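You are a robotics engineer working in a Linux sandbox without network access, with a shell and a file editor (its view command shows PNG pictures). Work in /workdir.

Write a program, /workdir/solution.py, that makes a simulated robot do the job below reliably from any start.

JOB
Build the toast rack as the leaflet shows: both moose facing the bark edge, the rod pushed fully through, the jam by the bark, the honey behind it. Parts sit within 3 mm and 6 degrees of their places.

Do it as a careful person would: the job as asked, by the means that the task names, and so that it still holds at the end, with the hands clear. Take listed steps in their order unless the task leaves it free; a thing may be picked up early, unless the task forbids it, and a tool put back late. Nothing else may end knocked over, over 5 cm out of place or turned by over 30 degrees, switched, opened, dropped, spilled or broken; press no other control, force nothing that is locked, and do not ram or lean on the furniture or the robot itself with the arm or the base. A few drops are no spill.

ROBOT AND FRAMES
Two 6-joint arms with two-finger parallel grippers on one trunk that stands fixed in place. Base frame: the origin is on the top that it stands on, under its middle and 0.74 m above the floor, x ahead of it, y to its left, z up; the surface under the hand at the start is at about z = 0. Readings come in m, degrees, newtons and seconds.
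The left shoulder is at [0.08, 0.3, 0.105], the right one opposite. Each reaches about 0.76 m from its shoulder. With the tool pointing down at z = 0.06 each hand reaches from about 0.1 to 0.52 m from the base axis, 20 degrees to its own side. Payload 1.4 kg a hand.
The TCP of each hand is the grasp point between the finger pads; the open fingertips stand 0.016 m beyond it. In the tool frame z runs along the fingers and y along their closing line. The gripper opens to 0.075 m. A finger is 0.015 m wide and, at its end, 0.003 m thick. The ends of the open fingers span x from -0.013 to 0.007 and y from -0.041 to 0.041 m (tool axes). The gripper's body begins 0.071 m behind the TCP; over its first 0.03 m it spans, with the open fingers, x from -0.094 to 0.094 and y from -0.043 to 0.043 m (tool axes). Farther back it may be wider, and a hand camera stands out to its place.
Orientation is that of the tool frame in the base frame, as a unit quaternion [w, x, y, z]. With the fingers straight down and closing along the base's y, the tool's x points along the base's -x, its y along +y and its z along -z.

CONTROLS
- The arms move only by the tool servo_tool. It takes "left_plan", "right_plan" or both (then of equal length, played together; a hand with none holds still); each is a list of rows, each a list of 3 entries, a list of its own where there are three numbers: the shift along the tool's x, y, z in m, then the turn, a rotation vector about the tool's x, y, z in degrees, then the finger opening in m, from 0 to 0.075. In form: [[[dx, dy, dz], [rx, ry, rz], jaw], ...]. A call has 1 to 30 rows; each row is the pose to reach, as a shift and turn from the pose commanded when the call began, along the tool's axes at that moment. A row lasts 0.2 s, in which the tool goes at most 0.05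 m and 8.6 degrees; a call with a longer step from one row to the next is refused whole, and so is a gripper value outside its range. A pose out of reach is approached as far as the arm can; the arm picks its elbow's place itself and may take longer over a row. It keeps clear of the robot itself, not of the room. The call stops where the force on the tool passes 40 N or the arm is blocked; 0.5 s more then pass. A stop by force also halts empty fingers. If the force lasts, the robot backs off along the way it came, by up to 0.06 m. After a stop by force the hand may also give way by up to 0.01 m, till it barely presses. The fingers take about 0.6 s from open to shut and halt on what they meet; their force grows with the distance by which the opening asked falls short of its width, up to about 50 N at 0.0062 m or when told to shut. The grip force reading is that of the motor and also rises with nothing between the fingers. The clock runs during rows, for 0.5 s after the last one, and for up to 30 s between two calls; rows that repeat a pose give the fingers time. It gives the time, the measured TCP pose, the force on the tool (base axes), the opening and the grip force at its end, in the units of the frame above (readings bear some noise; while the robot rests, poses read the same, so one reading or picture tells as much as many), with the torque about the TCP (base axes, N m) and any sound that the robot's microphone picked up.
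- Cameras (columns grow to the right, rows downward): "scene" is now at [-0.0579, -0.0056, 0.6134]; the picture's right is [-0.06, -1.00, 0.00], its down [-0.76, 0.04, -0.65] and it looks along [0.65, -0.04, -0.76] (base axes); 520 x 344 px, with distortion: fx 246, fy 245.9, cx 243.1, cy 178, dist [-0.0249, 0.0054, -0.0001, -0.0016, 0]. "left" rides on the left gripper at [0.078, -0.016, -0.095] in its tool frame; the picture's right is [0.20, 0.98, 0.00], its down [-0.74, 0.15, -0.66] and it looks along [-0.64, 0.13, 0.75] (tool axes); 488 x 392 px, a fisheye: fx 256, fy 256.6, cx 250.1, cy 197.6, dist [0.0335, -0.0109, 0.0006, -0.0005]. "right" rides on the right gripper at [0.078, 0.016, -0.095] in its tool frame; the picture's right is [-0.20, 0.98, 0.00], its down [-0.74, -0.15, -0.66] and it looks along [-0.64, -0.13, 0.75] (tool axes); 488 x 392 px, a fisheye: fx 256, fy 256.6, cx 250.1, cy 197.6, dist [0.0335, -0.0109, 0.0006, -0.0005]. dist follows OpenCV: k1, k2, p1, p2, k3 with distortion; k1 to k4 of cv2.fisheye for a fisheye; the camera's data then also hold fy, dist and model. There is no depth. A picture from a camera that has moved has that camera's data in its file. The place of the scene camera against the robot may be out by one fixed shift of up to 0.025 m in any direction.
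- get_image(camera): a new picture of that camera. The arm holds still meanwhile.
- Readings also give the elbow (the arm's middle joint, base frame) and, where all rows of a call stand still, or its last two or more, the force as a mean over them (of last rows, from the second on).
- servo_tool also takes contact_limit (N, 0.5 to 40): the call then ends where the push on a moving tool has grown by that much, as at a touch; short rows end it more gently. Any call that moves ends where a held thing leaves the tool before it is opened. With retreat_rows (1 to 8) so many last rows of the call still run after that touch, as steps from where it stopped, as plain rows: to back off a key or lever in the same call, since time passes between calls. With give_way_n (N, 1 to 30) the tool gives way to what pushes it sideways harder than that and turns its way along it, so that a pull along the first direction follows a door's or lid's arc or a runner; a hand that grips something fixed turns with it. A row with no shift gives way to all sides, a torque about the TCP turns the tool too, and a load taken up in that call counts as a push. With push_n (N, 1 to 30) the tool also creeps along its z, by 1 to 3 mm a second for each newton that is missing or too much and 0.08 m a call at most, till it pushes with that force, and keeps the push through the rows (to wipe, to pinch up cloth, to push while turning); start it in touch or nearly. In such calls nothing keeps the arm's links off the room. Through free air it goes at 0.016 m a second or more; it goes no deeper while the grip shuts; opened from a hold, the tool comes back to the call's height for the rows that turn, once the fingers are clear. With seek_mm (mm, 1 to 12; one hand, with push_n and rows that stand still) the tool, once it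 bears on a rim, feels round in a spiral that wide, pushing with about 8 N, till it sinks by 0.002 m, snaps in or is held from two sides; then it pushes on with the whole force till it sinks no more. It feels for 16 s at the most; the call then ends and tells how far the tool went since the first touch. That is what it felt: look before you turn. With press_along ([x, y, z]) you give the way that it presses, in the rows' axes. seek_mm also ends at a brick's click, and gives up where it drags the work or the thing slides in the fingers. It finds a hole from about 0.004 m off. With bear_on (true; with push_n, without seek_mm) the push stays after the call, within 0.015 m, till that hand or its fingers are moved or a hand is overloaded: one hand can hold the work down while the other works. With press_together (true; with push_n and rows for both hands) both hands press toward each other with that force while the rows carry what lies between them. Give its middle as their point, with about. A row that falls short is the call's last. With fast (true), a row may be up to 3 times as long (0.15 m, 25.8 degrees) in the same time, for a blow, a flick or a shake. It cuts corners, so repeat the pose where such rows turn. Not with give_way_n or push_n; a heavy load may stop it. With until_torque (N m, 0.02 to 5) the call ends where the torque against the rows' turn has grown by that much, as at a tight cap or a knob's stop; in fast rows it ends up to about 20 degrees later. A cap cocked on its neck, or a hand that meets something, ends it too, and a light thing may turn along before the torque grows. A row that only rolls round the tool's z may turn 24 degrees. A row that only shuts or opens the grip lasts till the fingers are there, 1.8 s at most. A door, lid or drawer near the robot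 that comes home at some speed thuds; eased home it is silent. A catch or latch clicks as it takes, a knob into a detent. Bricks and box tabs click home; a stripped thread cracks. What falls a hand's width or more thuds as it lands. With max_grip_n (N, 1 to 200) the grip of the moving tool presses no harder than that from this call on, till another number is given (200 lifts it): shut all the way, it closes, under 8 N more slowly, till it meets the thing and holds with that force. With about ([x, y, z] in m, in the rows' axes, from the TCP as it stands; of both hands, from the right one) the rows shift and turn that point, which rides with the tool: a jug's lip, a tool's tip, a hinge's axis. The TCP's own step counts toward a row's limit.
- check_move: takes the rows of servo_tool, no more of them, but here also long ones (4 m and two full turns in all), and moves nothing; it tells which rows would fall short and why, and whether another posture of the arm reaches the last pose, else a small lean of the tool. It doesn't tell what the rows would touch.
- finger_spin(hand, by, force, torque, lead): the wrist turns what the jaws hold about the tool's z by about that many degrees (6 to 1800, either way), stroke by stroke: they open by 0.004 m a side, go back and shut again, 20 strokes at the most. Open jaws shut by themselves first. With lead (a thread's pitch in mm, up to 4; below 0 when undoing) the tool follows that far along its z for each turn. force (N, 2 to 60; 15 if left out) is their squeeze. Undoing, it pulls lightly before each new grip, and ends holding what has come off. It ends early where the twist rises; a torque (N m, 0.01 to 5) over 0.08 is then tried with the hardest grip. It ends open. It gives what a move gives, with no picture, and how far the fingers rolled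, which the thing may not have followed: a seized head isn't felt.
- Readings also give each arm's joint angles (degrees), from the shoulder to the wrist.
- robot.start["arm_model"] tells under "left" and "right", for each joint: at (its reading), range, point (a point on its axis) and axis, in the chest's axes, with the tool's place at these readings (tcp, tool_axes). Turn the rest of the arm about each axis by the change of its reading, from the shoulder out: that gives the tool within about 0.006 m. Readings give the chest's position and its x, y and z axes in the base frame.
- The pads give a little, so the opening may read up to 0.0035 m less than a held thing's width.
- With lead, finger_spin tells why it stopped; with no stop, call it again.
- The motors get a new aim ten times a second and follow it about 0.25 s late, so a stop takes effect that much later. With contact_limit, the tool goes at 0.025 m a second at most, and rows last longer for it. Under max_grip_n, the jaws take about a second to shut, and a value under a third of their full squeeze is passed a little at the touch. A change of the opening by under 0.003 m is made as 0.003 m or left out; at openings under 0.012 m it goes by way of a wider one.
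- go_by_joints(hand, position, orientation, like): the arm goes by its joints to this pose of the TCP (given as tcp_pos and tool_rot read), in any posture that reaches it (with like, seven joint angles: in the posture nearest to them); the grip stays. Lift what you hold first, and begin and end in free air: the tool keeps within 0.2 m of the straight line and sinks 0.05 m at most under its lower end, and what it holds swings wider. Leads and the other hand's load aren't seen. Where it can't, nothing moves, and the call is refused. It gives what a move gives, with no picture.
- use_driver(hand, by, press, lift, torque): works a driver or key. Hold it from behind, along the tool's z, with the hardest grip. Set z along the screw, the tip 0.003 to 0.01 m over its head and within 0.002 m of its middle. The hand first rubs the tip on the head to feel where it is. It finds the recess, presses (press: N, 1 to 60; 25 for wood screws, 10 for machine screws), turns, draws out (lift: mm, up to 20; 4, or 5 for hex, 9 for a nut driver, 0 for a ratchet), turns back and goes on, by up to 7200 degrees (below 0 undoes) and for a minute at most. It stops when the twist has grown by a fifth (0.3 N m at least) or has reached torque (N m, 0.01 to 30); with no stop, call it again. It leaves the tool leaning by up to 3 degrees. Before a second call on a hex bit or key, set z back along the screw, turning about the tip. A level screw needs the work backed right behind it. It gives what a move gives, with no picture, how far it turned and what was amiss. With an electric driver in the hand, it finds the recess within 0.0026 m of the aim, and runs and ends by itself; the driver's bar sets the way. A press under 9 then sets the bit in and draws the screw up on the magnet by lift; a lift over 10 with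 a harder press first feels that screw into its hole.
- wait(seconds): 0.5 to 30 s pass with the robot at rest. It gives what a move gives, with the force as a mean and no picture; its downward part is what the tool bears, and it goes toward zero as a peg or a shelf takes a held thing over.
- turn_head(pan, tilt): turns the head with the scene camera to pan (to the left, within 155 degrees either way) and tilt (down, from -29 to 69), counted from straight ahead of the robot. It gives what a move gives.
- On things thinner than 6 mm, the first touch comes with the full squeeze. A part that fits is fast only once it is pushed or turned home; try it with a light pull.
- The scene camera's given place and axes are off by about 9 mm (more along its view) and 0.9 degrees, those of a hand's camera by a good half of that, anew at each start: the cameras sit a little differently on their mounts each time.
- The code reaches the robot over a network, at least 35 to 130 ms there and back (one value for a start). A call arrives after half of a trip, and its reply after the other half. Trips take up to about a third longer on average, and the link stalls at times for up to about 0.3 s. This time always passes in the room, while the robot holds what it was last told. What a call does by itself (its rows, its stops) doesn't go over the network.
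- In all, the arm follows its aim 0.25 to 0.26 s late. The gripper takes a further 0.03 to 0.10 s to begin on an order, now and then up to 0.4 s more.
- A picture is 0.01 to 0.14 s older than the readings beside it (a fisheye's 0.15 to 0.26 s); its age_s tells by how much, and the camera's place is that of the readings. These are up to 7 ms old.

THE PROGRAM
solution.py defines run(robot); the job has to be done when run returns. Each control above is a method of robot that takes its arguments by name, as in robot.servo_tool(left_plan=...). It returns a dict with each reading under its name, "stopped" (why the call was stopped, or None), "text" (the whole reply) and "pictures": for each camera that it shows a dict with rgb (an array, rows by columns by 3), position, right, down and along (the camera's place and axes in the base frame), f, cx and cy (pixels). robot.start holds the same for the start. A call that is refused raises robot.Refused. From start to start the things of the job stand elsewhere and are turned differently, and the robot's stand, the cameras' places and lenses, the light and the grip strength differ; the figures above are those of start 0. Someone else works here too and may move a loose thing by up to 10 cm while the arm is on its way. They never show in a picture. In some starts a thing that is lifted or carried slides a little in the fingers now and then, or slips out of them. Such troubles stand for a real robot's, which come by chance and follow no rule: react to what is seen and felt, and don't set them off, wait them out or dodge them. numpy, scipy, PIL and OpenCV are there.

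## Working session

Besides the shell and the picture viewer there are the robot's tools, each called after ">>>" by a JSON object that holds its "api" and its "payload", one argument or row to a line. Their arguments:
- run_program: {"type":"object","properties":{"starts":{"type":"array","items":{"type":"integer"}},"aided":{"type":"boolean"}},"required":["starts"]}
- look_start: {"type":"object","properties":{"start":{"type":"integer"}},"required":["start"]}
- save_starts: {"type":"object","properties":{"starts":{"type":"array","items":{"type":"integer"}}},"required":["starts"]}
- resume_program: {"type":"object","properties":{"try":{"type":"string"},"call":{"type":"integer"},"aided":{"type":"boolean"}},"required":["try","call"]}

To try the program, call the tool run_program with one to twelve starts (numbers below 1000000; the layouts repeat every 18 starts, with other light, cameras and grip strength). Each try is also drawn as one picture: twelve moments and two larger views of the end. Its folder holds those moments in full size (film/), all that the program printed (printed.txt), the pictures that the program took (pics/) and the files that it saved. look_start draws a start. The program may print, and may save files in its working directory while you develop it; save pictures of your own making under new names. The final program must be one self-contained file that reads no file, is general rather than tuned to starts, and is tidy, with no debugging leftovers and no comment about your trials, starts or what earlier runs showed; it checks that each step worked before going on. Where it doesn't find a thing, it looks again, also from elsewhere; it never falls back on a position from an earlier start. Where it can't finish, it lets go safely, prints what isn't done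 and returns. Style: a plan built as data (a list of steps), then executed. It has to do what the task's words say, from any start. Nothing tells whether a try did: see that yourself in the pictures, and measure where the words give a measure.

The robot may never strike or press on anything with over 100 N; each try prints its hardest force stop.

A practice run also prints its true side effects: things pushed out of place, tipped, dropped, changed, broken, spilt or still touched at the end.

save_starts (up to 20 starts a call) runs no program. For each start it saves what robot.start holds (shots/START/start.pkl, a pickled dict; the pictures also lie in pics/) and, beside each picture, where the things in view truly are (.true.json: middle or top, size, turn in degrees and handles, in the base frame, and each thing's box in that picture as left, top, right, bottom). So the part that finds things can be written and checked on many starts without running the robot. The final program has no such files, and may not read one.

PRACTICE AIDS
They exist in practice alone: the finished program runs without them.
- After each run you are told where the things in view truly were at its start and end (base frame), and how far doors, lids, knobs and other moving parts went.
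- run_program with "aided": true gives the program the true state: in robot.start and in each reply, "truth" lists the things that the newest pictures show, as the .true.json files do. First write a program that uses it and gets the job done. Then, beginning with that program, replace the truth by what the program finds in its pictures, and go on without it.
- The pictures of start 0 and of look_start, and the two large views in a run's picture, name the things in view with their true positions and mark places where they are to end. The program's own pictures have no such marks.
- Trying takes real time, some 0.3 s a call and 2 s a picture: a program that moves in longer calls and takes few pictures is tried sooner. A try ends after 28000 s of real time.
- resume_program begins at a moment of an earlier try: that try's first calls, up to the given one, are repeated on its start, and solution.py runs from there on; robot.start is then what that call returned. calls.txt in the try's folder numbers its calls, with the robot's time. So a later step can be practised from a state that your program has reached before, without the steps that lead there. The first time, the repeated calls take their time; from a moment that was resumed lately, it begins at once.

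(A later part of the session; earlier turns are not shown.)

```bash
cd /workdir; cat src/e_find.py; cat src/z_dev.py; cat x0.py x3.py x4.py; cat show.py
```

```text
# ---------------------------------------------------------------- searching

GRID = 3.0

# Where a part may be, the doubt about that in the axes of a pose in its frame, and a bonus for a likely place.
Guess = namedtuple("Guess", "place sigma bonus about", defaults=(0.0, np.eye(4)))


def sweep(belief, pictures, parts, attitudes, centre, extent):
    """Tries a group of shapes in each attitude all over a patch of the table; gives the best pose of each, best first."""
    margin = max(norm(apply(local, shape.corners), axis=1).max() for shape, local in parts) + 2 * GRID
    rim, half = int(margin / GRID), (np.broadcast_to(extent, 2) / GRID).astype(int)
    xs, ys = (centre[k] + GRID * np.arange(-half[k] - rim, half[k] + rim + 1) for k in (0, 1))
    floor = np.stack(np.meshgrid(xs, ys, [0.0], indexing="ij"), -1)[:, :, 0]
    scores = np.zeros((len(attitudes), *(2 * half + 1)), np.float32)
    rng = np.random.default_rng(0)
    for picture in pictures:
        camera = belief.camera(picture)
        back, eye = inv(camera), camera[:3, 3] - (*centre[:2], 0)
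        ground, layers = apply(back, floor).astype(np.float32), {}
        logs = np.where(picture.clear[..., None], cv2.GaussianBlur(picture.logs, (0, 0), 0.8), np.nan)
        maps = [logs @ mix for mix in TONES]

        def window(tone, cell):
            if (tone, cell[2]) not in layers:
                layers[tone, cell[2]] = sample(maps[tone], picture.project(ground + np.float32(back[:3, 2] * cell[2] * GRID)))
            return layers[tone, cell[2]][rim + cell[0]:, rim + cell[1]:][:scores.shape[1], :scores.shape[2]]

        for score, attitude in zip(scores, attitudes):
            for shape, local in parts:
                pose = attitude @ local
                outline = shape.outline(apply(inv(pose), [eye])[0])
                outline = subset(outline, rng.permutation(len(outline.points))[:max(35, 120 // len(parts))])
                inner, outer = (np.round(apply(pose, outline.points + outline.outward * depth) / GRID).astype(int)
                                for depth in (-GRID, GRID))
                for tone, a, b in zip(outline.tones, inner, outer):
                    score += np.fmin(np.fmax(window(tone, a) - window(tone, b), 0), 1) / len(inner) / len(parts)
    found = []
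    for score, attitude in zip(scores, attitudes):
        i, j = np.unravel_index(score.argmax(), score.shape)
        found.append((score[i, j], shift(xs[rim + i], ys[rim + j]) @ attitude))
    return sorted(found, key=lambda entry: -entry[0])


def likeness(belief, picture, shape, but=()):
    """At half size: how like a shape's colour the picture is where no known thing explains that, and how far known things are."""
    camera = belief.camera(picture)
    logs, clear = picture.logs[::2, ::2], picture.clear[::2, ::2] > 0
    rays = picture.rays(np.stack(np.indices(clear.shape)[::-1], -1) * 2.0) @ camera[:3, :3].T
    depths, alike = (column.reshape(clear.shape) for column in belief.sight(camera[:3, 3], rays.reshape(-1, 3), {shape.colour}, but))
    ground = camera[:3, 3] - rays * camera[2, 3] / np.minimum(rays[..., 2:], -1e-3)
    table = clear & (depths > 1000) & (np.abs(ground[..., 0] - 310) < 220) & (np.abs(ground[..., 1] - camera[1, 3]) < 450)
    tones = (logs - np.median(logs[table if table.sum() > 300 else clear], 0)) @ TONES.T
    like = tones[..., shape.colour] - (1.2 if isinstance(shape, Jar) else 0.75)
    if shape.colour != GREEN:
        like = np.minimum(like, 0.6 - tones[..., GREEN])
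    return np.clip(like / 0.4, -1, 1).astype(np.float32) * (clear & ~alike), depths.astype(np.float32)


def coloured_spots(belief, pictures, shape):
    """Places on the table where a shape's colour shows, the largest first."""
    spots = []
    for picture in pictures:
        like, camera = likeness(belief, picture, shape)[0], belief.camera(picture)
        _, _, stats, middles = cv2.connectedComponentsWithStats((cv2.blur(like, (2, 2)) > 0.2).astype(np.uint8))
        for area, middle in zip(stats[1:, cv2.CC_STAT_AREA] * 4, middles[1:] * 2):
            ray = camera[:3, :3] @ picture.rays(middle)
            length = (25 - camera[2, 3]) / min(ray[2], -0.01)
            if 0 < length < 650:
                spots.append((area * (length / picture.focal[0]) ** 2, camera[:3, 3] + ray * length))
    places = []
    for area, place in sorted(spots, key=lambda spot: -spot[0]):
        if area > 40 and 80 < place[0] < 560 and all(norm(place - other) > 35 for other in places):
            places.append(place)
    return places


def jar_guesses(belief, pictures, name, near):
    """Likely places of a jar that stands, leans or lies near a point."""
    standing = [shift(z=24.5 + z) for z in (0, 10, BLOCK_HEIGHT - WELL_DEPTH, BLOCK_HEIGHT)]
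    leaning = [shift(z=z) @ turn("z", yaw) @ turn("x", 18) for yaw in range(0, 360, 30) for z in (30, 50)]
    lying = [shift(z=21.5 + z) @ turn("z", yaw) @ turn("x", 90) for yaw in range(0, 360, 15) for z in (0, 10, 30)]
    for attitudes, degrees, bonus in ((standing, (1, 1), 0.04), (leaning, (5, 5), 0), (lying, (1.5, 6), 0)):
        for _, guess in sweep(belief, pictures, [(JARS[name], np.eye(4))], attitudes, near, 45)[:2]:
            yield Guess(Place(None, guess), spread(2.5, (*degrees, 0.1)), bonus)


def lid_contrast(belief, pictures, name):
    """How much more like a lid the believed top of a jar looks than its foot."""
    seam, pose, contrasts = JARS[name].seam, belief.pose(name), []
    bands = np.array([np.insert(RING * 21, 2, z, 1) for z in (20.5, -20.5)])
    for picture in pictures:
        camera = belief.camera(picture)
        ways, pixels = apply(pose, bands) - camera[:3, 3], picture.project(apply(inv(camera) @ pose, bands))
        depths = belief.sight(camera[:3, 3], unit(ways).reshape(-1, 3), set(), but=[name])[0].reshape(2, -1)
        facing = ((unit(ways) @ pose[:3, :2]) * RING).sum(-1) < -0.3
        shown = (facing & (depths > norm(ways, axis=-1)) & picture.within(picture.clear, pixels)).all(0)
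        lid, foot = picture.tone(seam.tones[:len(RING)], pixels)
        contrasts += list((foot - lid)[shown] * seam.outward[0, 2])
    return np.median(contrasts or [0])


def pose_score(belief, pictures, name):
    """A function that tells how well poses of a part cover its colour and follow its edges in the pictures."""
    shape, flat = PARTS[name], isinstance(PARTS[name], Prism)
    core = core_of(shape)
    rim, ways = (np.insert(column, 1, 0, 1) for column in along(shape.polygon, 9.0)) if flat else (core, core * 0 + (0, 0, 1))
    scenes = [(picture, belief.camera(picture), *likeness(belief, picture, shape, but=[name])) for picture in pictures]

    def score(poses, blur):
        total = np.zeros(len(poses))
        for picture, camera, like, depths in scenes:
            seen = (inv(camera) @ poses).astype(np.float32)
            across = seen[:, None, :3, 1] if flat else unit(seen[:, None, :3, 3])
            outward = np.cross(across, np.float32(ways) @ seen[:, :3, :3].swapaxes(1, 2)) * (3.5 if flat else 8)
            edge, middle = (apply(seen, points).astype(np.float32) for points in (rim, core))
            tone = np.where(picture.clear, cv2.GaussianBlur(picture.logs @ TONES[shape.colour], (0, 0), blur * 1.5), np.nan)
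            inner, *outer = (sample(tone, picture.project(edge + outward * side)) for side in ((-1, 1) if flat else (0, -1, 1)))
            contrast = np.nan_to_num(np.clip(inner - np.max(outer, 0), -0.3, 0.8))
            cover = sample(cv2.GaussianBlur(np.maximum(like, 0.4 * like), (0, 0), blur), picture.project(middle) / 2)
            shown = lambda points: sample(depths, picture.project(points) / 2) > norm(points, axis=-1) - 4
            facing = np.abs((unit(seen[:, :3, 3]) * seen[:, :3, 1 if flat else 2]).sum(1))
            weight = 0.85 * facing + 0.15 if flat else np.sqrt(np.maximum(1 - facing ** 2, 0))
            total += ((cover * shown(middle)).mean(1) / 4 + (contrast * shown(edge)).mean(1)) * weight / len(scenes)
        return total
    return score


def core_of(shape):
    """Points that fill the middle plane of a panel, or lie along the axis of a round part."""
    core = np.mgrid[-39:40:7, :1, -11:120:7].reshape(3, -1).T if isinstance(shape, Prism) else np.outer(np.arange(-21, 170, 5), (0, 0, 1))
    return core[shape.distance(core) < -1]


def climb(score, poses, shape, sigma, about):
    """Improves the best of many poses by ever smaller random steps about a point; gives the best that differ, with their scores."""
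    rng, core = np.random.default_rng(0), core_of(shape)
    scores = np.concatenate([score(some, 2.5) for some in np.array_split(poses, len(poses) // 2000 + 1)])
    for step, count in zip(np.geomspace(1, 0.08, 18), np.linspace(60, 12, 18).astype(int)):
        twists = rng.normal(size=(count, 24, 6)) * sigma * step * (np.arange(24) > 0)[:, None]
        trials = poses[np.argsort(-scores)[:count], None] @ about @ from_twist(twists.reshape(-1, 6)).reshape(count, 24, 4, 4) @ inv(about)
        scores = score(trials.reshape(-1, 4, 4), max(2.5 * step, 0.6)).reshape(count, -1)
        poses, scores = trials[np.arange(count), scores.argmax(1)], scores.max(1)
    found = []
    for k in np.argsort(-scores):
        if all(norm(apply(poses[k], core)[:, None] - apply(other, core), axis=-1).min(1).max() > 8 for _, other in found):
            found.append((scores[k], poses[k]))
    return found[:2]


def free_search(belief, pictures, name, near):
    """Poses of a panel or the rod near a point that suit the pictures and cut through nothing: lying, upright or any way."""
    shape, rng, count = PARTS[name], np.random.default_rng(0), 16000
    cells = np.moveaxis(np.mgrid[-200:200:4, -200:200:4, -20:160:4], 0, -1) + near * (1, 1, 0)
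    room, core, suits = belief.distance(cells), core_of(shape), pose_score(belief, pictures, name)
    centre, found = shift(*core.mean(0)), []

    def score(poses, blur):
        index = np.clip(np.round((apply(poses, core) - cells[0, 0, 0]) / 4).astype(int), 0, np.subtract(room.shape, 1))
        return suits(poses, blur) + np.clip((room[tuple(np.moveaxis(index, -1, 0))] + 1) / 6, -1, 0).mean(1)

    for attitude, degrees, heights in ((turn("x", 90), 4, (3, 40)), (frame(belief.pose("block")[:3, :3]), 10, (30, 90)), (np.eye(4), 90, (10, 80))):
        places = near * (1, 1, 0) + rng.uniform((-45, -45, heights[0]), (45, 45, heights[1]), (count, 3))
        spins = turn("y", rng.uniform(0, 360, count)) @ turn("z", rng.choice((0, 180), count))
        poses = frame(origin=places) @ attitude @ from_twist(rng.normal(size=(count, 6)) * spread(0, degrees)) @ spins @ inv(centre)
        found += climb(score, poses, shape, spread(7, 12), centre)
    return sorted(found, key=lambda entry: -entry[0])[:4]


def flat_guesses(belief, pictures, name, near):
    """Likely places of a panel or the rod near a point, loose or in a hole."""
    shape, found = PARTS[name], free_search(belief, pictures, name, near)
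    if shape is ROD:
        found += [(score, pose @ shift(z=ROD_LENGTH) @ turn("x", 180)) for score, pose in found]
        holes = [rod_at(depth) for depth in range(20, 175, 8)]
    else:
        holes = [Place(parent, hole @ turn("z", flip)) for flip in (0, 180)
                 for parent, row in (("block", SLOTS), *((board, SEATS) for board in PACKING)) for hole in row]
    for score, pose in found:
        yield Guess(Place(None, pose), spread(2.5, (3, 3, 0.1 if shape is ROD else 3)), (score - found[0][0]) / 2)
    for hole in holes:
        middle = apply(belief.pose(hole.parent) @ hole.local, [shape.middle])
        if norm(middle - apply(found[0][1], [shape.middle])) < (40 if shape is ROD else 15):
            yield Guess(hole, spread((0.7, 0.7, 4 if shape is ROD else 1), (1, 1, 0.5)), 0.04)


def held_guesses(belief, pictures, name):
    """Likely places of a part in a hand: as it was, or slid and swung between the fingers."""
    shape, hand, local = PARTS[name], belief.things[name].parent, belief.things[name].local
    yield Guess(Place(hand, local), spread((4, 0.4, 4), (0.4, 6, 0.4)), 0.05, inv(local))
    others = turn("y", np.arange(-90, 91, 20)) @ local
    if name not in JARS:
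        x, z, angle = np.random.default_rng(0).uniform((-90, -90, -150), (90, 90, 150), (40000, 3)).T
        others = shift(z=8) @ turn("y", angle) @ shift(x, 0, z - 8) @ local
        others = belief.pose(hand) @ others[shape.distance(apply(inv(others), [(0, 0, 8)])[:, 0]) < 6]
        found = climb(pose_score(belief, pictures, name), others, shape, spread((4, 0, 4), (0, 7, 0)), frame(local[:3, :3].T, shape.middle))
        others = [inv(belief.pose(hand)) @ pose for _, pose in found]
    for other in others:
        yield Guess(Place(hand, other), spread((4, 0.4, 4), (0.4, 6, 0.4)), 0.0, inv(other))


# ================================================================ DEV ONLY
import pickle as _pk, time as _time, traceback as _tb, zlib as _z
np.set_printoptions(precision=1, suppress=True, linewidth=200)
FORCE_CORNER = 0; DROPS = {}; UNTIL = None
_LOG = []; _EV = []; _JOB = []; _T0 = _time.process_time(); _ARM = []
class _Rec:
    def __init__(s, robot): s._r = robot; s.start = robot.start; s.Refused = robot.Refused; _LOG.append(('start', {}, robot.start))
    def __getattr__(s, name):
        def call(**k):
            r = getattr(s._r, name)(**k); _LOG.append((name, k, r))
            if r.get('stopped') or any('out of reach' in a for a in r): note('STOP', (r.get('stopped') or '')[15:75], [a for a in r if 'reach' in a])
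            return r
        return call
def note(*a):
    t = ' '.join(str(np.round(x, 2)) if isinstance(x, float) else str(x) for x in a); _EV.append(dict(kind='note', n=len(_LOG) - 1, text=t))
_print = print
def print(*a): note(*a); _print(len(_LOG) - 1, *a)
say = print
_pi = Picture.__init__
def _pinit(s, *a): _pi(s, *a); s.n = len(_LOG) - 1
Picture.__init__ = _pinit
_fo = fit_outline; _last = {}
def fit_outline(picture, shape, pose, cov, visible, guess=None):
    f = _fo(picture, shape, pose, cov, visible, guess); now = pose @ from_twist(f.twist)
    o = visible(picture.outline(shape, now), f.twist); d = dict(fit=tuple(f), pose=now, maha=f.twist @ np.linalg.solve(cov, f.twist), sd=np.sqrt(np.diag(cov)))
    if len(o.points):
        px, n = picture.trace(o, now); off, found = picture.edges(px, n, o.tones, 2.0); d.update(px=px.astype('f4'), off=off.astype('f4'), found=found)
    _last.clear(); _last.update(d); return f
_ob = Belief.observe
def _observe(s, picture, name, *a, **k):
    ok = _ob(s, picture, name, *a, **k); _EV.append(dict(_last, kind='fit', n=len(_LOG) - 1, pic=picture.n, hand=picture.hand, name=name, ok=ok, joints=picture.joints, gap=picture.gaps, trial=s is not _JOB[0].belief,
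        poses={t: s.pose(t) for t in [name, *HANDS]})); return ok
Belief.observe = _observe
def _state(j):
    b = j.belief; shapes = {id(v): k for k, v in globals().items() if isinstance(v, Solid)}
    th = {n: (t.parent, t.local, n if n in JARS else shapes.get(id(t.shape)), t.rows) for n, t in b.things.items()}
    keep = {k: v for k, v in j.__dict__.items() if k not in ('robot', 'arms', 'belief', 'album', 'reply', 'rng', 'grip')}
    g = getattr(j, 'grip', None)
    return _pk.loads(_pk.dumps(dict(things=th, cov=b.cov, errors=b.errors, joints=b.joints, attrs=keep, grip=g and (*g[:3], g.place and tuple(g.place)), start={k: _START[0][k] for k in ('arm_model', 'chest position')})))
def _dump(j, tag): _pk.dump(_state(j), open(f'cp_{tag}_{len(_LOG) - 1}.pkl', 'wb'))
_fl = Finder.fit_loose
def _fit_loose(j, name, pictures, near):
    e = dict(kind='loose', n=len(_LOG) - 1, name=name, near=near, pics=[(p.n, p.hand, p.joints, p.gaps) for p in pictures], state=_state(j)); _EV.append(e)
    e['ok'] = _fl(j, name, pictures, near); e['pose'] = j.belief.pose(name) if e['ok'] else None
    note('loose', name, near, e['ok'], *([j.belief.middle(name), e['pose'][:3, 1], e['pose'][:3, 2], j.belief.things[name].parent] if e['ok'] else [])); return e['ok']
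Finder.fit_loose = _fit_loose
def _save():
    job = _JOB[0] if _JOB else None
    state = dict(errors=job.belief.errors, poses={t: job.belief.pose(t) for t in job.belief.things}) if job else {}
    _pk.dump(dict(log=_LOG, ev=_EV, state=state), open('log.pkl', 'wb')); _print('cpu', round(_time.process_time() - _T0), 'calls', len(_LOG), 'time', round(max(e[2].get('time', 0) for e in _LOG)))
_START = []; _bi = Builder.__init__
def _binit(j, robot):
    _JOB.append(j)
    if '_CP' not in globals(): _START.append(robot.start); return _bi(j, robot)
    S = _pk.loads(_CP); _START.append(S['start']); j.stroke = []; j.last_seen = {}; j.missing = set(); j.calibrated = set(HANDS); j.surveyed = set(HANDS); S['attrs'].pop('floor', 0)
    j.__dict__.update(S['attrs']); j.robot = robot; j.album = deque(maxlen=20); j.rng = np.random.default_rng(0)
    g = S.get('grip'); j.grip = g and Grip(*g[:3], g[3] and Place(*g[3]))
    j.arms = {h: Arm(S['start'], h) for h in HANDS}; b = j.belief = Belief(j.arms); b.cov, b.errors, b.joints = S['cov'], S['errors'], S['joints']
    b.things = {n: Thing(p, l, JARS.get(s) or globals().get(s or ''), r) for n, (p, l, s, r) in S['things'].items()}; j.missing |= PARTS.keys() - b.things.keys(); j.moved = True; j.rest()
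Builder.__init__ = _binit
class _Halt(Exception): pass
def _wrap(number, step):
    def action(j, *a):
        n = len(_LOG); _ARM[:] = [number]; step.action(j, *a)
        if len(_LOG) > n: _dump(j, f'step{number}')
        if number == UNTIL: raise _Halt
    return step._replace(action=action)
PLAN = [_wrap(*e) for e in enumerate(PLAN)]
_lw = Handler.lower; _lowered = []
def _lower(j, hand, place, aside, corner):
    name = j.held[hand]
    if FORCE_CORNER and name not in JARS and not corner: corner = j.free_corner(hand, place, 0)
    _lw(j, hand, place, aside, corner)
Handler.lower = _lower
_rec = Builder.recover
def _recover(j): _dump(j, 'trouble'); _rec(j)
Builder.recover = _recover
_fw = Motion.follow
def _follow(j, hand, joints, **options):
    """DROPS: step number -> share of the carry after which the fingers let go."""
    import sys
    if j.held[hand] and _ARM and _ARM[0] in DROPS and sys._getframe(1).f_code.co_name == 'travel':
        k = max(1, int(len(joints) * DROPS.pop(_ARM[0]))); name, j.held[hand] = j.held[hand], None
        _fw(j, hand, joints[:k]); j.set_gap(hand, j.gap[hand] + 14); j.robot.wait(seconds=1.0); j.set_gap(hand, 0.0); j.held[hand] = name; say('DROP', name, j.belief.middle(name)); j.read(j.reply)
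    return _fw(j, hand, joints, **options)
Motion.follow = _follow
_run = run
def run(robot):
    try: (globals().get('experiment') or _run)(_Rec(robot))
    except _Halt: pass
    except Exception: _print(_tb.format_exc()[-1500:])
    finally: _save()

FORCE_CORNER=1
def experiment(robot):
    r=np.random.default_rng(int(robot.start['pictures']['left']['rgb'].sum()))
    for k in r.choice(np.arange(2,9),3,replace=False): DROPS[int(k)]=r.uniform(.15,.95)
    for k in (9,11,12): DROPS[k]=r.uniform(.15,.95)
    _run(robot)
FORCE_CORNER=1; UNTIL=8
_co=Handler.come_over; _done=set(); _r=np.random.default_rng(1)
def _come(j,hand,place):
    out=_co(j,hand,place); name=j.held[hand]
    if (name,place.parent) not in _done:
        _done.add((name,place.parent)); dx=_r.choice((-3,-2,2,3)); t=j.belief.things[name]; t.local=t.local@shift(dx); note('JIGGLE',dx)
    return out
Handler.come_over=_come
"""show.py RUN [list A B] | [pics n1 n2 ..] """
import sys,pickle,numpy as np,cv2,glob
np.set_printoptions(precision=1,suppress=True,linewidth=220)
def load(run): return pickle.load(open(glob.glob(f'/workdir/runs/{run}*/log.pkl' if 'start' not in run else f'/workdir/runs/{run}/log.pkl')[0],'rb'))
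def listing(D,a=0,b=10**9,only=None):
    for e in D['ev']:
        if a<=e['n']<=b:
            if e['kind']=='note': print(e['n'],'#',e['text'])
            elif e['kind']=='fit' and only!='notes' and not (only=='bad' and e['ok']): f=e['fit']; print(e['n'],f"p{e['pic']}",e['hand'][0],e['name'],'ok' if e['ok'] else 'NO',f[2],f"{f[3]:.2f} m{e['maha']:.0f}",f[0]*[1,1,1,57.3,57.3,57.3])
def image(D,n,s=1.5,crop=None,marks=True):
    p=list(D['log'][n][2]['pictures'].values())[0]; im=(255*(p['rgb'][:,:,::-1]/255.)**0.7).astype(np.uint8); im=cv2.resize(im,None,fx=s,fy=s,interpolation=cv2.INTER_CUBIC)
    last={}
    for e in D['ev']:
        if e['kind']=='fit' and e['pic']==n and 'px' in e: last[e['name']]=e
    for e in last.values() if marks else []:
        for x,o,f in zip(e['px'],e['off'],e['found']):
            c=((0,255,0) if e['ok'] else (0,255,255)) if f and abs(o)<.9 else (0,0,255)
            cv2.circle(im,tuple(np.round((x+.5)*s-.5).astype(int).tolist()),1 if s>2 else 0,c,-1 if s>2 else 2)
    im=np.ascontiguousarray(im[::-1,::-1])
    if crop: im=np.ascontiguousarray(im[int(crop[1]*s):int(crop[3]*s),int(crop[0]*s):int(crop[2]*s)])
    cv2.putText(im,str(n),(5,22),0,0.7,(0,255,255),2); return im
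def sheet(ims,cols,out='/workdir/v/a.png'):
    ims=list(ims)
    while len(ims)%cols: ims.append(ims[0]*0)
    cv2.imwrite(out,np.vstack([np.hstack(ims[r*cols:r*cols+cols]) for r in range(len(ims)//cols)]))
def allpics(D,a=0,b=10**9): return [i for i,e in enumerate(D['log']) if e[0]=='get_image' and a<=i<=b]
if __name__=='__main__':
    D=load(sys.argv[1]); m=sys.argv[2]; a=[int(x) for x in sys.argv[3:]]
    if m in('list','notes','bad'): listing(D,*a,only=m)
    elif m=='range': ids=allpics(D,*a); c=3 if len(ids)<=6 else 4 if len(ids)<=12 else 5; sheet([image(D,n,{3:1.2,4:.9,5:.75}[c]) for n in ids],c)
    elif m=='pics': c=min(len(a),2 if len(a)<=4 else 3); sheet([image(D,n,{1:2.5,2:1.7,3:1.2}[c]) for n in a],c)
def state(D):
    S=D['state']; print({k:(tuple(np.round(v[:3,3]).astype(int).tolist()),round(float(np.degrees(np.arctan2(v[1,0],v[0,0]))),1)) for k,v in S['poses'].items() if 'b' in k or k in('jam','honey')})
    with np.printoptions(precision=2): print(np.hstack([S['errors']['left'],S['errors']['right']])); print({h:v*[1,1,1,57.3,57.3,57.3] for h,v in S['mounts'].items()})
```

```bash
cd /workdir; cat src/g_look.py
```

```text
# ---------------------------------------------------------------- looking

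def yaw_of(pose):
    return np.degrees(np.arctan2(pose[1, 0], pose[0, 0]))


class Looker(Motion):
    """Chooses viewpoints and takes pictures."""

    def __init__(self, robot):
        super().__init__(robot)
        self.album = deque(maxlen=20)

    def rest(self):
        """Lets the arms settle after a move."""
        if self.moved:
            self.read(self.robot.wait(seconds=0.5))
            self.moved = False

    def snap(self, hand, *names, least=0.5):
        """Takes a picture from where the hand is; gives those of the named things that fit in it."""
        self.rest()
        if not self.missing:
            self.album.clear()
        self.album.append(self.picture(hand))
        return [name for name in names if self.belief.observe(self.album[-1], name, least)]

    def landmarks(self):
        """The block and what stands in its holes or in those of a board."""
        return [name for name, thing in self.belief.things.items() if name not in self.missing
                and (name == "block" or thing.parent in ("block", *PACKING) and thing.shape is not ROD)]

    def look(self, hand, *names):
        """Refreshes the places of the named things and of all that stands near; gives those of the named that were seen."""
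        eye = self.belief.pose(hand + " camera")[:3, 3]
        near = [name for name in self.landmarks() if name not in names and norm(self.belief.pose(name)[:3, 3] - eye) < 300]
        seen = self.snap(hand, *names)
        for name in near:
            self.belief.observe(self.album[-1], name, 0.75)
        return seen

    def view(self, hand, target, distance=(170, 380), slant=(10, 55), heading=(-180, 180), unlike=()):
        """Takes the camera to where it sees a point in the free part of its picture, unlike the given pictures."""
        arm, count = self.arms[hand], 5000
        self.make_way(hand)
        mount = self.belief.things[hand + " camera"].local
        draw = lambda limits: self.rng.uniform(*limits, count)
        headings, lengths = draw(heading), draw(distance)
        sights = shift(*target) @ turn("z", headings) @ turn("y", -draw(slant)) @ turn("z", draw((-40, 40))) @ DOWN
        cameras = sights @ shift(z=-lengths) @ turn("z", 90) @ turn("x", -draw((12, 28))) @ turn("y", draw((-15, 15)))
        tools = cameras @ inv(mount)
        joints = arm.joints(tools)
        usable = (arm.leeway(joints) > 7) & (np.minimum(tools[:, 2, 3], cameras[:, 2, 3] - 20) > self.floor + 37)
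        cameras, joints, lengths = cameras[usable], joints[usable], lengths[usable]
        sight_lines = target + unit(cameras[:, None, :3, 3] - target) * np.arange(45, 160, 5)[:, None]
        costs = lengths / 100 + norm(joints - self.belief.true_joints(hand), axis=1) / 150
        costs += 2 * np.clip(1 - self.belief.distance(sight_lines).min(1) / 15, 0, 1)
        for picture in unlike:
            if picture.hand == hand:
                apart = norm(cameras[:, :3, 3] - (arm.pose(picture.joints[hand]) @ mount)[:3, 3], axis=1)
                costs += 3 * np.exp(-apart / 70) + 3 * np.exp(-norm(joints - picture.joints[hand], axis=1) / 35)
        order = np.argsort(costs)
        groups = (order[k:k + 40] for k in range(0, len(order), 40))
        roomy = (k for group in groups for k in group[self.clearance(hand, joints[group], floor=self.floor, berth=55) > 20][:2])
        for k in islice(roomy, 4):
            with suppress(NoWay):
                self.travel(hand, arm.pose(joints[k]))
                return True
        return False

    def views(self, hand, target, count, pictures=None, **limits):
        """Goes to one new view of a place after another; what is taken at each is added to the pictures."""
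        pictures = [] if pictures is None else pictures
        for _ in range(count):
            if self.view(hand, target, unlike=pictures, **limits):
                yield
                pictures.append(self.album[-1])

    def close_views(self, target, count, **limits):
        """Pictures of a place from several sides, each tied to the block and the panels that it shows."""
        hand, pictures = self.free_hand(target), []
        for _ in self.views(hand, target, count, pictures, **limits):
            self.snap(hand, *self.landmarks(), least=0.75)
        return pictures

    def free_hand(self, point):
        return min(HANDS, key=lambda hand: (bool(self.held[hand]), norm(self.arms[hand].base - point)))

    def rise(self, hand):
        """Lifts a hand straight up above all that may stand on the table."""
        pose = self.belief.pose(hand)
        swing = turn("z", -self.joints[hand][0])
        for lean in (20, 25, 30, 35, 40):
            goal = frame((swing @ turn("y", -lean) @ inv(swing) @ pose)[:3, :3], (*pose[:2, 3], 215))
            if self.leeway(hand, self.arms[hand].joints(goal)) > 6:
                break
        self.slide(hand, goal, speed=150)

    def stand_by(self, hand):
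        """Takes a hand to its own side, high above the parts."""
        side = 1 if hand == "left" else -1
        self.travel(hand, shift(*self.arms[hand].base) @ turn("z", 18 * side) @ shift(230, 0, 235) @ turn("y", -25) @ DOWN)
        self.parked[hand] = True

    def make_way(self, hand):
        """Takes the other hand out of the way unless it holds something."""
        other = other_hand(hand)
        if not self.parked[other] and not self.held[other]:
            self.stand_by(other)


# ---------------------------------------------------------------- finding

class Finder(Looker):
    """Finds the things of the job, at first and again whenever one is not where it was."""

    def __init__(self, robot):
        super().__init__(robot)
        self.calibrated, self.surveyed = set(), set()

    def pose_at(self, place):
        return self.belief.pose(place.parent) @ place.local

    def offset(self, name, place):
        """The twist from a place to a thing."""
        return to_twist(inv(self.pose_at(place)) @ self.belief.pose(name))

    def prepare(self):
        """Learns how the cameras sit, and the errors of each arm from its views of the block."""
        for hand in HANDS:
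            if hand not in self.calibrated:
                self.rise(hand)
        for hand in HANDS:
            if hand not in self.calibrated:
                self.calibrate_camera(hand)
                self.calibrated.add(hand)
        for hand in HANDS:
            if hand not in self.surveyed:
                self.find_block(hand, moved=False)
                self.surveyed.add(hand)
                self.missing.discard("block")

    def find_parts(self):
        for name in ("block", *PACKING, *PARTS):
            if name in PARTS and self.fence is None:
                self.find_leaflet()
            if name in self.missing:
                self.locate(name)

    def locate(self, name):
        """Makes sure of a thing and tells whether it was where believed; if not, finds it and what it stood on anew."""
        self.missing.add(name)
        for hand in HANDS:
            if self.held[hand] and not self.parked[hand]:
                self.stand_by(hand)
        there = name in self.belief.things and self.confirm(name)
        if not there:
            parent = name in self.belief.things and self.belief.things[name].parent
            if not parent or self.locate(parent) or not self.confirm(name):
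                if name == "block":
                    self.find_block(self.free_hand(self.belief.middle(name)), moved=True)
                elif name in PACKING:
                    self.find_board(name)
                else:
                    self.find_loose(name)
        self.missing.discard(name)
        return there

    def confirm(self, name):
        """Tells whether a thing, or for a board anything on it, shows where it is believed to be."""
        target = self.belief.middle(name)
        hand, names = self.free_hand(target), [name, *self.belief.children(name) * (name in PACKING)]
        return any(self.snap(hand, *names, least=0.65) for _ in self.views(hand, target, 3))

    def calibrate_camera(self, hand):
        """Learns how the camera sits on the hand from the fingers, seen against the wall."""
        fits = 0
        for lean, gap in ((55, OPEN), (55, 30), (40, OPEN), (65, 50), (25, OPEN)):
            self.asked[hand] = gap
            self.travel(hand, shift(*self.arms[hand].base) @ shift(300, 0, 290) @ turn("y", -lean - 15) @ DOWN)
            fits += len(self.snap(hand, hand, least=0.7))
            if fits == 2:
                return
        raise Trouble(f"the {hand} camera does not see its fingers")

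    def find_block(self, hand, moved):
        """Finds the block with one hand and fits it in several views; unless it has moved, any shift is the arm's error."""
        belief, side, pictures = self.belief, 1 if hand == "left" else -1, []
        for attempt, y in enumerate((100, 0, 200, -120, 50, 150)):
            known = "block" in belief.things
            centre = belief.pose("block")[:3, 3] if known else np.array([310, y * side, BLOCK_HEIGHT])
            if not self.view(hand, centre, distance=(260, 400), unlike=pictures):
                continue
            self.snap(hand)
            pictures.append(self.album[-1])
            anew = moved or not known or attempt > 1
            yaws = np.arange(-45, 46, 3) if attempt < 4 else np.arange(-180, 180, 3)
            if known and not anew:
                yaws = yaw_of(belief.pose("block")) + np.arange(-12, 13, 3)
            attitudes = [shift(z=BLOCK_HEIGHT + rise) @ turn("z", yaw) for yaw in yaws for rise in (-18, -9, 0, 9, 18)]
            for _, guess in sweep(belief, pictures[-1:], [(BLOCK, np.eye(4))], attitudes, centre, (130, 210) if anew else 75)[:5]:
                trial = belief.copy()
                if anew:
                    trial.put("block", None, shift(z=BLOCK_HEIGHT - guess[2, 3]) @ guess, spread((60, 60, 0.3), (0.1, 0.1, 20)), BLOCK)
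                if trial.observe(pictures[-1], "block", 0.7, guess):
                    belief.adopt(trial)
                    for _ in self.views(hand, belief.pose("block")[:3, 3], 4, pictures, distance=(200, 400), slant=(5, 55)):
                        self.snap(hand)
                    self.settle_block(pictures[-4:], (0, PITCH, -PITCH) if anew else (0,))
                    return
        raise Trouble(f"the {hand} camera did not find the block")

    def settle_block(self, pictures, steps):
        """Fits the block and what stands in it at several steps along its row of slots, which look alike, and keeps the best."""
        trials = []
        for step in steps:
            trial = self.belief.copy()
            trial.things["block"].local = trial.things["block"].local @ shift(y=step)
            trial.loosen("block", spread((0.5, 1, 0), (0, 0, 0.3)))
            names = ["block", *trial.children("block")]
            trials.append((sum(trial.observe(picture, name, 0.65) for picture in pictures for name in names), trial))
        self.belief.adopt(max(trials, key=lambda entry: entry[0])[1])
        self.present()

    def find_board(self, name):
        """Finds a parts board by what stands on it; the moose board usually lies to the left of the block."""
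        belief, side, packing = self.belief, 1 if name == "moose board" else -1, PACKING[name]
        if name in belief.things:
            packing = {part: (PARTS[part], belief.things[part].local) for part in belief.children(name)}
        parts = list(packing.values()) or [(BOARD, np.eye(4))]
        for offset in (280, 330, 220, -280):
            centre = belief.pose("block")[:3, 3] + (30, offset * side, 10)
            hand, pictures = self.free_hand(centre), []
            for _ in self.views(hand, centre, 3, pictures, distance=(250, 360), slant=(35, 62), heading=(-45, 45)):
                self.snap(hand, "block", least=0.65)
            attitudes = [turn("z", yaw) for yaw in np.arange(-30, 31, 2.5)]
            for _, guess in sweep(belief, pictures, parts, attitudes, centre - (40, 0, 0), (110, 120))[:2]:
                trial = belief.copy()
                trial.put(name, None, guess, spread((5, 5, 0.3), (0.1, 0.1, 2.5)), BOARD)
                for part, (shape, local) in packing.items():
                    trial.put(part, name, local, spread(2, 1) if shape is ROD else spread((0.4, 0.4, 0.3), (0.7, 0.2, 0.6)), shape)
                seen = {part for picture in pictures for part in packing or [name] if trial.observe(picture, part)}
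                if len(seen) >= max(len(packing) - 1, 1):
                    belief.adopt(trial)
                    self.present()
                    self.missing |= packing.keys() - seen
                    return
        raise Trouble(f"the {name} was not found")

    def find_leaflet(self):
        """Finds the leaflet in the pictures at hand; if it is not in them, the hands stay short of the boards' far edge."""
        belief, pictures = self.belief, list(self.album)[-12::2]
        self.fence = belief.pose("moose board")[0, 3] + 150, belief.pose("block")[1, 3]
        attitudes = [turn("z", yaw) for yaw in np.arange(-10, 11, 2.5)]
        for _, guess in sweep(belief, pictures, [(LEAFLET, np.eye(4))], attitudes, belief.pose("block")[:3, 3] + (190, -25, 0), 90)[:2]:
            trial = belief.copy()
            trial.put("leaflet", None, guess, spread((6, 6, 0.5), (0.1, 0.3, 2.5)), LEAFLET)
            if sum(trial.observe(picture, "leaflet", 0.4) > 0 for picture in pictures) > 1:
                belief.put("leaflet", None, trial.pose("leaflet"), spread(2, 0.5), LEAFLET)
                self.fence = belief.pose("leaflet")[:2, 3] + (60, 0)
                break
        self.present()

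    def find_loose(self, name):
        """Looks for a part by its colour: in the pictures at hand, where it was last seen, and all around the block."""
        if name in self.belief.things:
            self.lose(name)
        middle, tried = self.belief.pose("block")[1, 3], []
        near = [self.last_seen[name] * (1, 1, 0)] * 3 if name in self.last_seen else [None]
        for place in near + [(x, middle + y, 0) for y in (280, 100, 420, -100, -280) for x in (230, 430)]:
            pictures = self.album if place is None else self.close_views(place, 2, distance=(250, 420))
            spots = [spot for spot in coloured_spots(self.belief, pictures, PARTS[name]) if -430 < spot[1] - middle < 560]
            spots.sort(key=lambda spot: (sum(norm(spot - other) < 30 for other in tried), place is not None and norm(spot - place) > 150))
            for spot in spots[:3]:
                tried.append(spot)
                if self.fit_loose(name, self.close_views(spot, 3, distance=(200, 380)), spot):
                    return
        raise Trouble(f"the {name} was not found")

    def fit_loose(self, name, pictures, near):
        """Fits a part near a place, whichever way it lies."""
        found = self.fit_best(name, pictures, (jar_guesses if name in JARS else flat_guesses)(self.belief, pictures, name, near))
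        if found and name in JARS and lid_contrast(self.belief, pictures, name) < -0.1:
            self.belief.things[name].local = self.belief.things[name].local @ turn("x", 180)
        self.present()
        return found

    def fit_best(self, name, pictures, guesses):
        """Takes the guess that fits the pictures best, if one fits two of them well."""
        best = 0, None
        for place, sigma, bonus, about in guesses:
            trial = self.belief.copy()
            trial.put(name, *place, sigma, PARTS[name], about)
            shares = sorted(trial.observe(picture, name, 0.4) for picture in pictures)
            if len(shares) > 1 and shares[-2] > 0.52 and shares[-1] > 0.6:
                best = max(best, (np.mean(shares[-3:]) + bonus, trial), key=lambda entry: entry[0])
        if best[1]:
            self.belief.adopt(best[1])
        self.present()
        return bool(best[1])
```

```bash
cd /workdir; python show.py 023_start53 notes | cut -c1-170 | sed -n 1,130p
```

```text
77 # loose jam [486.7 280.6  25. ] True [491.2 273.9  24.4] [0. 1. 0.] [ 0. -0.  1.] None
86 # loose honey [448.9   8.8  25. ] True [454.3  -2.8  25.7] [-0.  1.  0.] [ 0. -0.  1.] None
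86 # take first moose 1 left [ 0.  0. 49.] [ 0.2  0.  -1. ] 6.0 block
90 # before ['first moose']
93 # at ['first moose'] [-0.7 -1.1 -0.6  0.1 -0.2 -0.1]
94 # shut 5.1
98 # way in ['block', 'first moose']
98 # JIGGLE -2
101 # hover -1 0 [-0.9 -0.4 -3.1  0.3  0.7 -0.2]
104 # hover -1 0 [ 0.5  0.7  0.4 -0.  -0.3 -0.1]
107 # hover -1 0 [ 0.1 -0.3 -0.5 -0.  -0.2  0.3]
108 # down 4.33 [0.0, 1.2, -0.4]
109 # upright [-1.7  0.6 -0.   0.1 -0.1 -0.1] [0.3, -0.3, 5.5]
109 # height -0.0
113 # placed first moose ['first moose'] [-0.1 -0.3  0.1 -0.4 -0.1 -0.3]
113 # take second small fir 1 right [ 0.  0. 70.] [ 0.3  0.  -1. ] 6.0 block
118 # before ['second small fir']
121 # at ['second small fir'] [ 0.8 -0.5 -1.5  0.2  0.1  0.2]
122 # shut 5.1
126 # way in ['block', 'second small fir']
126 # JIGGLE 2
129 # hover -1 0 [-0.  -0.9 -2.4 -0.4  0.1  0.5]
132 # hover -1 0 [ 0.5 -0.4  1.  -0.1 -0.3 -0.2]
133 # down 2.0 [0.5, -1.2, -0.2]
133 # height 15.43
144 # second opinion True [ 1.2 -0.1 -1.3 -0.2 -0.4  0.1]
145 # Setback at 'set a small fir into slot 2': the second small fir has slid in the fingers
147 # pass (array([ 247.8, -118.8,  190.1]), array([18.9, -0. , -4.6]), array([-1. ,  0. , -0.2]), None)
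155 # before []
158 # at [] [-1.7 -0.2 -2.7  0.1 -0.1 -0.5]
159 # shut 5.4
162 # pass (array([368. , -53.3, 163.6]), array([ 0.,  0., 70.]), array([ 0.3,  0. , -1. ]), 'block')
169 # before ['second small fir']
172 # at [] [-1.4 -0.1  1.1 -0.  -0.2 -0.5]
173 # shut 4.8
179 # way in ['block', 'second small fir']
182 # hover -1 0 [-0.7 -1.  -0.9 -0.5  0.2  0.1]
185 # hover -1 0 [-0.3 -0.7 -0.  -0.3  0.2  0.1]
188 # hover -1 0 [-0.3 -0.7  0.2 -0.3  0.1  0.1]
191 # hover -1 0 [-0.3 -0.7  0.1 -0.  -0.   0.1]
192 # STOP 5 (right hand): the force on the tool changed by as much as  []
192 # down -1.64 [-0.5, 0.1, 0.4]
192 # height 18.92
203 # second opinion True [-10.1  -0.7  -2.6  -0.1  -7.2   0. ]
204 # Setback at 'set a small fir into slot 2': the second small fir has slid in the fingers
206 # pass (array([291.7, 102.5, 191.6]), array([ -4.1,   0. , -10. ]), array([-0.9,  0. ,  0.5]), None)
214 # before ['second small fir']
217 # at ['second small fir'] [ 2.8 -0.9 -0.7  0.4 -0.1 -0.2]
218 # shut 5.1
221 # pass (array([337.7, 185.1, 153. ]), array([ 0.,  0., 70.]), array([ 0.3,  0. , -1. ]), 'block')
228 # before ['second small fir']
231 # at ['second small fir'] [-1.7  0.8 -0.2 -0.1  0.2 -0.7]
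232 # shut 5.1
238 # way in ['block', 'second small fir']
241 # hover -1 0 [ 0.5 -2.1 -2.3 -0.7  0.3 -0.3]
244 # hover -1 0 [-0.6  0.3  0.8  0.  -0.  -0.2]
245 # down 2.86 [0.5, 1.8, 0.4]
246 # upright [ 0.9  0.1 -1.   0.  -0.4  0. ] [-1.0, -0.2, 1.1]
246 # height -1.02
250 # placed second small fir ['second small fir'] [ 0.2 -0.1  0.3 -0.3  0.1 -0.3]
250 # take first small fir 1 right [ 0.  0. 46.] [-0.4  0.  -0.9] 6.0 block
254 # before ['first small fir']
257 # at ['first small fir'] [-1.3 -1.3  0.3  0.   0.   0.1]
258 # shut 5.4
262 # way in ['block', 'first small fir']
262 # JIGGLE 3
265 # hover -1 0 [ 0.4 -1.3  0.6 -0.3  0.1 -0.1]
268 # hover -1 0 [ 0.7  0.3  0.6  0.1  0.1 -0. ]
269 # down 3.53 [-0.7, -0.6, -0.4]
270 # upright [ 2.6  1.3  0.4  0.  -0.3  0.2] [-2.6, 0.1, 11.6]
270 # height 0.43
274 # placed first small fir ['first small fir'] [ 0.2  0.   0.6  0.  -0.6  0. ]
274 # take second medium fir 1 right [ 0.  0. 64.] [-0.2  0.  -1. ] 6.0 block
278 # before ['second medium fir']
281 # at ['second medium fir'] [ 0.7 -1.  -1.9 -0.   0.1 -0.1]
282 # shut 5.1
286 # way in ['block', 'second medium fir']
286 # JIGGLE 3
289 # hover 1 0 [ 0.5  0.1 -2.5  0.4 -0.   0.3]
292 # hover 1 0 [ 0.3 -0.6 -0.5  0.  -0.1  0.2]
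295 # hover 1 0 [ 0.7 -0.2  0.7 -0.2  0.1 -0.1]
296 # down 3.13 [0.3, 0.4, 0.2]
297 # upright [ 2.3  0.3  0.5 -0.1 -0.3  0. ] [-0.4, 0.2, 7.5]
297 # height 0.46
301 # placed second medium fir ['second medium fir'] [-0.2 -0.2 -0.1  0.1 -0.6  0.2]
301 # take first medium fir 1 right [ 0.  0. 64.] [-0.4  0.  -0.9] 6.0 block
305 # before ['first medium fir']
308 # at ['first medium fir'] [-0.  -0.9 -2.2 -0.1  0.  -0. ]
309 # shut 5.1
313 # way in ['block', 'first medium fir']
313 # JIGGLE -3
316 # hover -1 0 [-0.  -0.3  1.8  0.1  0.6 -0.2]
317 # down 4.16 [0.2, 0.7, 0.0]
318 # upright [-1.4 -0.3  0.9 -0.5  0.1  0.3] [0.0, 1.3, 5.9]
318 # height 0.93
322 # placed first medium fir ['first medium fir'] [ 0.3  0.2  0.8  0.  -0.1 -0.1]
322 # take tall fir 1 right [ 0.  0. 76.] [-0.9  0.  -0.3] 6.0 block
326 # before ['tall fir']
329 # at ['tall fir'] [ 0.8 -2.9 -0.9  0.1  0.1 -0.5]
332 # at ['tall fir'] [ 2.5 -0.2  0.1  0.3  0.4  0.2]
333 # shut 5.1
337 # way in ['tall fir']
345 # way in ['tall fir']
345 # JIGGLE -3
348 # hover -1 0 [-0.6 -2.8  0.8 -0.7  0.6  0.2]
351 # hover -1 0 [ 0.1 -0.7  0.4 -0.1 -0.1  0.1]
354 # hover -1 0 [ 0.2 -0.7  0.2  0.  -0.1  0. ]
357 # hover -1 0 [-0.4  1.1 -0.9  0.3  0.1 -0. ]
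358 # down 2.07 [-0.9, 0.3, 1.0]
359 # upright [-0.8  0.1  0.8  0.1  0.2 -0.6] [-0.3, 0.8, 3.4]
359 # height 0.81
363 # placed tall fir ['tall fir'] [ 0.1 -0.2  0.4  0.1  0.4 -0.3]
363 # take second moose 1 left [-18.   0.  56.] [ 0.5  0.  -0.9] 6.0 block
368 # before ['second moose']
371 # at ['second moose'] [-0.3 -1.1  0.1  0.1  0.1  0.3]
372 # shut 5.1
376 # way in ['block', 'second moose']
376 # JIGGLE 3
379 # hover -1 0 [-2.1  1.  -3.4  0.3  0.5  0.1]
382 # hover -1 0 [0.3 1.  0.1 0.1 0.  0.3]
385 # hover -1 0 [-0.5 -0.   0.4 -0.1 -0.1 -0.1]
386 # down 1.61 [0.2, -0.2, -0.7]
386 # height 15.84
397 # second opinion True [ 1.1  0.1 -0.9  0.2  0.5 -0. ]
398 # Setback at 'set a moose into slot 7, facing the bark': the second moose has slid in the fingers
400 # pass (array([379.4,  75.2, 190.6]), array([18.9, -0. , -7.4]), array([-1. ,  0. ,  0.2]), None)
408 # before []
411 # at ['second moose'] [-2.9 -1.5 -0.  -0.2  0.2 -0.5]
414 # at ['second moose'] [-1.2  0.6  1.  -0.4  0.3 -0.1]
415 # shut 5.4
```

```bash
cd /workdir; cat src/d_belief.py
```

```text
# ---------------------------------------------------------------- what is believed

class Thing:
    """A frame that rides on a parent, with the rows of its twist in the filter."""

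    def __init__(self, parent, local, shape, rows):
        self.parent, self.local, self.shape, self.rows = parent, local, shape, rows


class Belief:
    """Kalman filter over the places of all things and the errors of both arms."""

    ERROR = np.array([[1.5, 1.5, 1.5, 2.0, 2.0, 2.5], [0.3, 0.3, 0.3, 0.5, 0.5, 0.5], [0.01, 0.6, 0.6, 0.6, 0.6, 0.01],
                      [0.15, 0.15, 0.15, 0.2, 0.2, 0.3]])

    def __init__(self, arms):
        self.arms, self.things, self.cov = arms, {}, np.zeros((0, 0))
        self.errors = {hand: np.zeros_like(self.ERROR) for hand in arms}
        self.rows = {hand: self.grow(self.ERROR.ravel()) for hand in arms}
        self.joints = {}

    def copy(self):
        twin = copy(self)
        twin.cov, twin.joints = self.cov.copy(), dict(self.joints)
        twin.errors = {hand: errors.copy() for hand, errors in self.errors.items()}
        twin.things = {name: copy(thing) for name, thing in self.things.items()}
        return twin

    def adopt(self, twin):
        vars(self).update(vars(twin))

    def grow(self, sigma):
        size = len(self.cov)
        self.cov = np.pad(self.cov, (0, len(sigma)))
        self.cov[size:, size:] = np.diag(sigma ** 2)
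        return slice(size, len(self.cov))

    def put(self, name, parent, local, sigma, shape=None, about=np.eye(4)):
        """Enters a thing, or forgets where it was and enters it anew."""
        if name not in self.things:
            self.things[name] = Thing(parent, local, shape, self.grow(sigma))
        thing = self.things[name]
        thing.parent, thing.local = parent, local
        self.cov[thing.rows], self.cov[:, thing.rows] = 0, 0
        self.loosen(name, sigma, about)

    def forget(self, name):
        for child in self.children(name):
            self.forget(child)
        self.things.pop(name, None)

    def loosen(self, name, sigma, about=np.eye(4)):
        """Adds doubt about a thing, given in the axes of a pose in its frame."""
        rows, root = self.things[name].rows, adjoint(about) * sigma
        self.cov[rows, rows] += root @ root.T

    def note_joints(self, hand, joints):
        """Takes new joint readings; the play that was seen in the joints fades as they move."""
        travel = np.abs(joints - self.joints.get(hand, joints))
        kept = np.exp(-travel.mean() / 30 - travel / 40 - 0.08 * np.minimum(travel / 0.3, 1))
        rows = np.arange(len(self.cov))[self.rows[hand]][-6:]
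        self.errors[hand][-1] *= kept
        self.cov[rows] *= kept[:, None]
        self.cov[:, rows] *= kept
        self.cov[rows, rows] += (1 - kept ** 2) * self.ERROR[-1] ** 2
        self.joints[hand] = joints

    def joint_error(self, hand, joints):
        return (self.arms[hand].error_terms(joints) * self.errors[hand][:-1]).sum(-2) + self.errors[hand][-1]

    def true_joints(self, hand):
        return self.joints[hand] + self.joint_error(hand, self.joints[hand])

    def locate(self, name):
        """The pose of a frame, and its twist in base axes for each row of the filter."""
        if name is None:
            return np.eye(4), np.zeros((6, len(self.cov)))
        if name in self.arms:
            arm, joints = self.arms[name], self.true_joints(name)
            terms = np.r_[arm.error_terms(self.joints[name]), np.ones((1, 6))]
            slopes = np.zeros((6, len(self.cov)))
            slopes[:, self.rows[name]] = (arm.jacobian(joints)[:, None] * terms).reshape(6, -1)
            return arm.pose(joints), slopes
        thing = self.things[name]
        pose, slopes = self.locate(thing.parent)
        pose = pose @ thing.local
        slopes[:, thing.rows] += adjoint(pose)
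        return pose, slopes

    def pose(self, name):
        if name in self.things:
            return self.pose(self.things[name].parent) @ self.things[name].local
        return self.arms[name].pose(self.true_joints(name)) if name else np.eye(4)

    def middle(self, name):
        return apply(self.pose(name), [self.things[name].shape.middle])[0]

    def children(self, name):
        return [child for child, thing in self.things.items() if thing.parent == name]

    def relative(self, name, other):
        """The pose of a frame in another, and its twist in its own axes for each row of the filter."""
        (pose, slopes), (base, base_slopes) = self.locate(name), self.locate(other)
        return inv(base) @ pose, adjoint(inv(pose)) @ (slopes - base_slopes)

    def correct(self, slopes, cov, twist, information):
        """Takes in a fit: the twist found under the prior cov, and the information that it adds."""
        gain = self.cov @ slopes.T
        change = gain @ np.linalg.solve(cov, twist)
        self.cov = self.cov - gain @ np.linalg.solve(np.eye(6) + information @ cov, information) @ gain.T
        self.cov = (self.cov + self.cov.T) / 2
        for hand, rows in self.rows.items():
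            self.errors[hand] += change[rows].reshape(self.ERROR.shape)
        for thing in self.things.values():
            thing.local = thing.local @ from_twist(change[thing.rows])

    def solids(self, but=()):
        """Names, shapes and inverse poses of the things that take up room."""
        return [(name, thing.shape, inv(self.pose(name))) for name, thing in self.things.items()
                if isinstance(thing.shape, Solid) and name not in but]

    def distance(self, points, but=()):
        """How far points are from the nearest thing or the table."""
        return np.min([points[..., 2], *(shape.distance(apply(back, points)) for _, shape, back in self.solids(but))], 0)

    def camera(self, picture):
        """Goes back to the moment of a picture and gives the pose of its camera."""
        for hand, joints in picture.joints.items():
            self.note_joints(hand, joints)
        camera = self.pose(picture.hand + " camera")
        picture.mask_hands({hand: inv(camera) @ self.pose(hand) for hand in self.arms})
        return camera

    def sight(self, eye, rays, tones, but=()):
        """For each ray: how far it goes before it meets a thing, and whether any thing on it has one of the tones."""
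        depths, alike = np.full(len(rays), 2000.0), np.zeros(len(rays), bool)
        for _, shape, back in self.solids(but):
            start, ways = apply(back, [eye])[0], rays @ back[:3, :3].T
            nearest = ways @ (shape.middle - start)
            near = np.flatnonzero(norm(start + ways * nearest[:, None] - shape.middle, axis=1) < shape.radius + 3)
            steps = nearest[near, None] + np.arange(-shape.radius, shape.radius, 4.0)
            hits = (steps > 0) & (shape.distance(start + ways[near, None] * steps[..., None]) < (0 if PALE in shape.tones else 2))
            depths[near] = np.minimum(depths[near], np.where(hits, steps, 2000).min(1))
            alike[near] |= hits.any(1) & bool(shape.tones & tones - {PALE})
        return depths, alike

    def unhidden(self, name, eye):
        """A filter for a thing's outline: drops what lies behind other things or before things of its own tone."""
        def visible(outline, twist):
            ways = apply(self.pose(name) @ from_twist(twist), outline.points) - eye
            depths, alike = self.sight(eye, unit(ways), self.things[name].shape.tones, but=[name])
            return subset(outline, (depths > norm(ways, axis=1) + 1) & ~alike)
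        return visible

    def observe(self, picture, name, least=0.5, guess=None):
        """Fits a thing, or the hand's own fingers, and gives the share of the outline found, or 0 if it is not believed."""
        camera = self.camera(picture)
        pose, slopes = self.relative(name, picture.hand + " camera")
        cov = slopes @ self.cov @ slopes.T + np.diag(spread(0.1, 0.05) ** 2)
        if name in self.arms:
            fit = fit_outline(picture, Fingers(picture.gaps[name]), pose, cov, lambda outline, _: outline)
        else:
            fit = fit_outline(picture, self.things[name].shape, pose, cov, self.unhidden(name, camera[:3, 3]),
                              None if guess is None else inv(camera) @ guess)
        if fit.count < 15 or fit.share < least or fit.twist @ np.linalg.solve(cov, fit.twist) > 50:
            return 0.0
        self.correct(slopes, cov, fit.twist, fit.information)
        return fit.share
```

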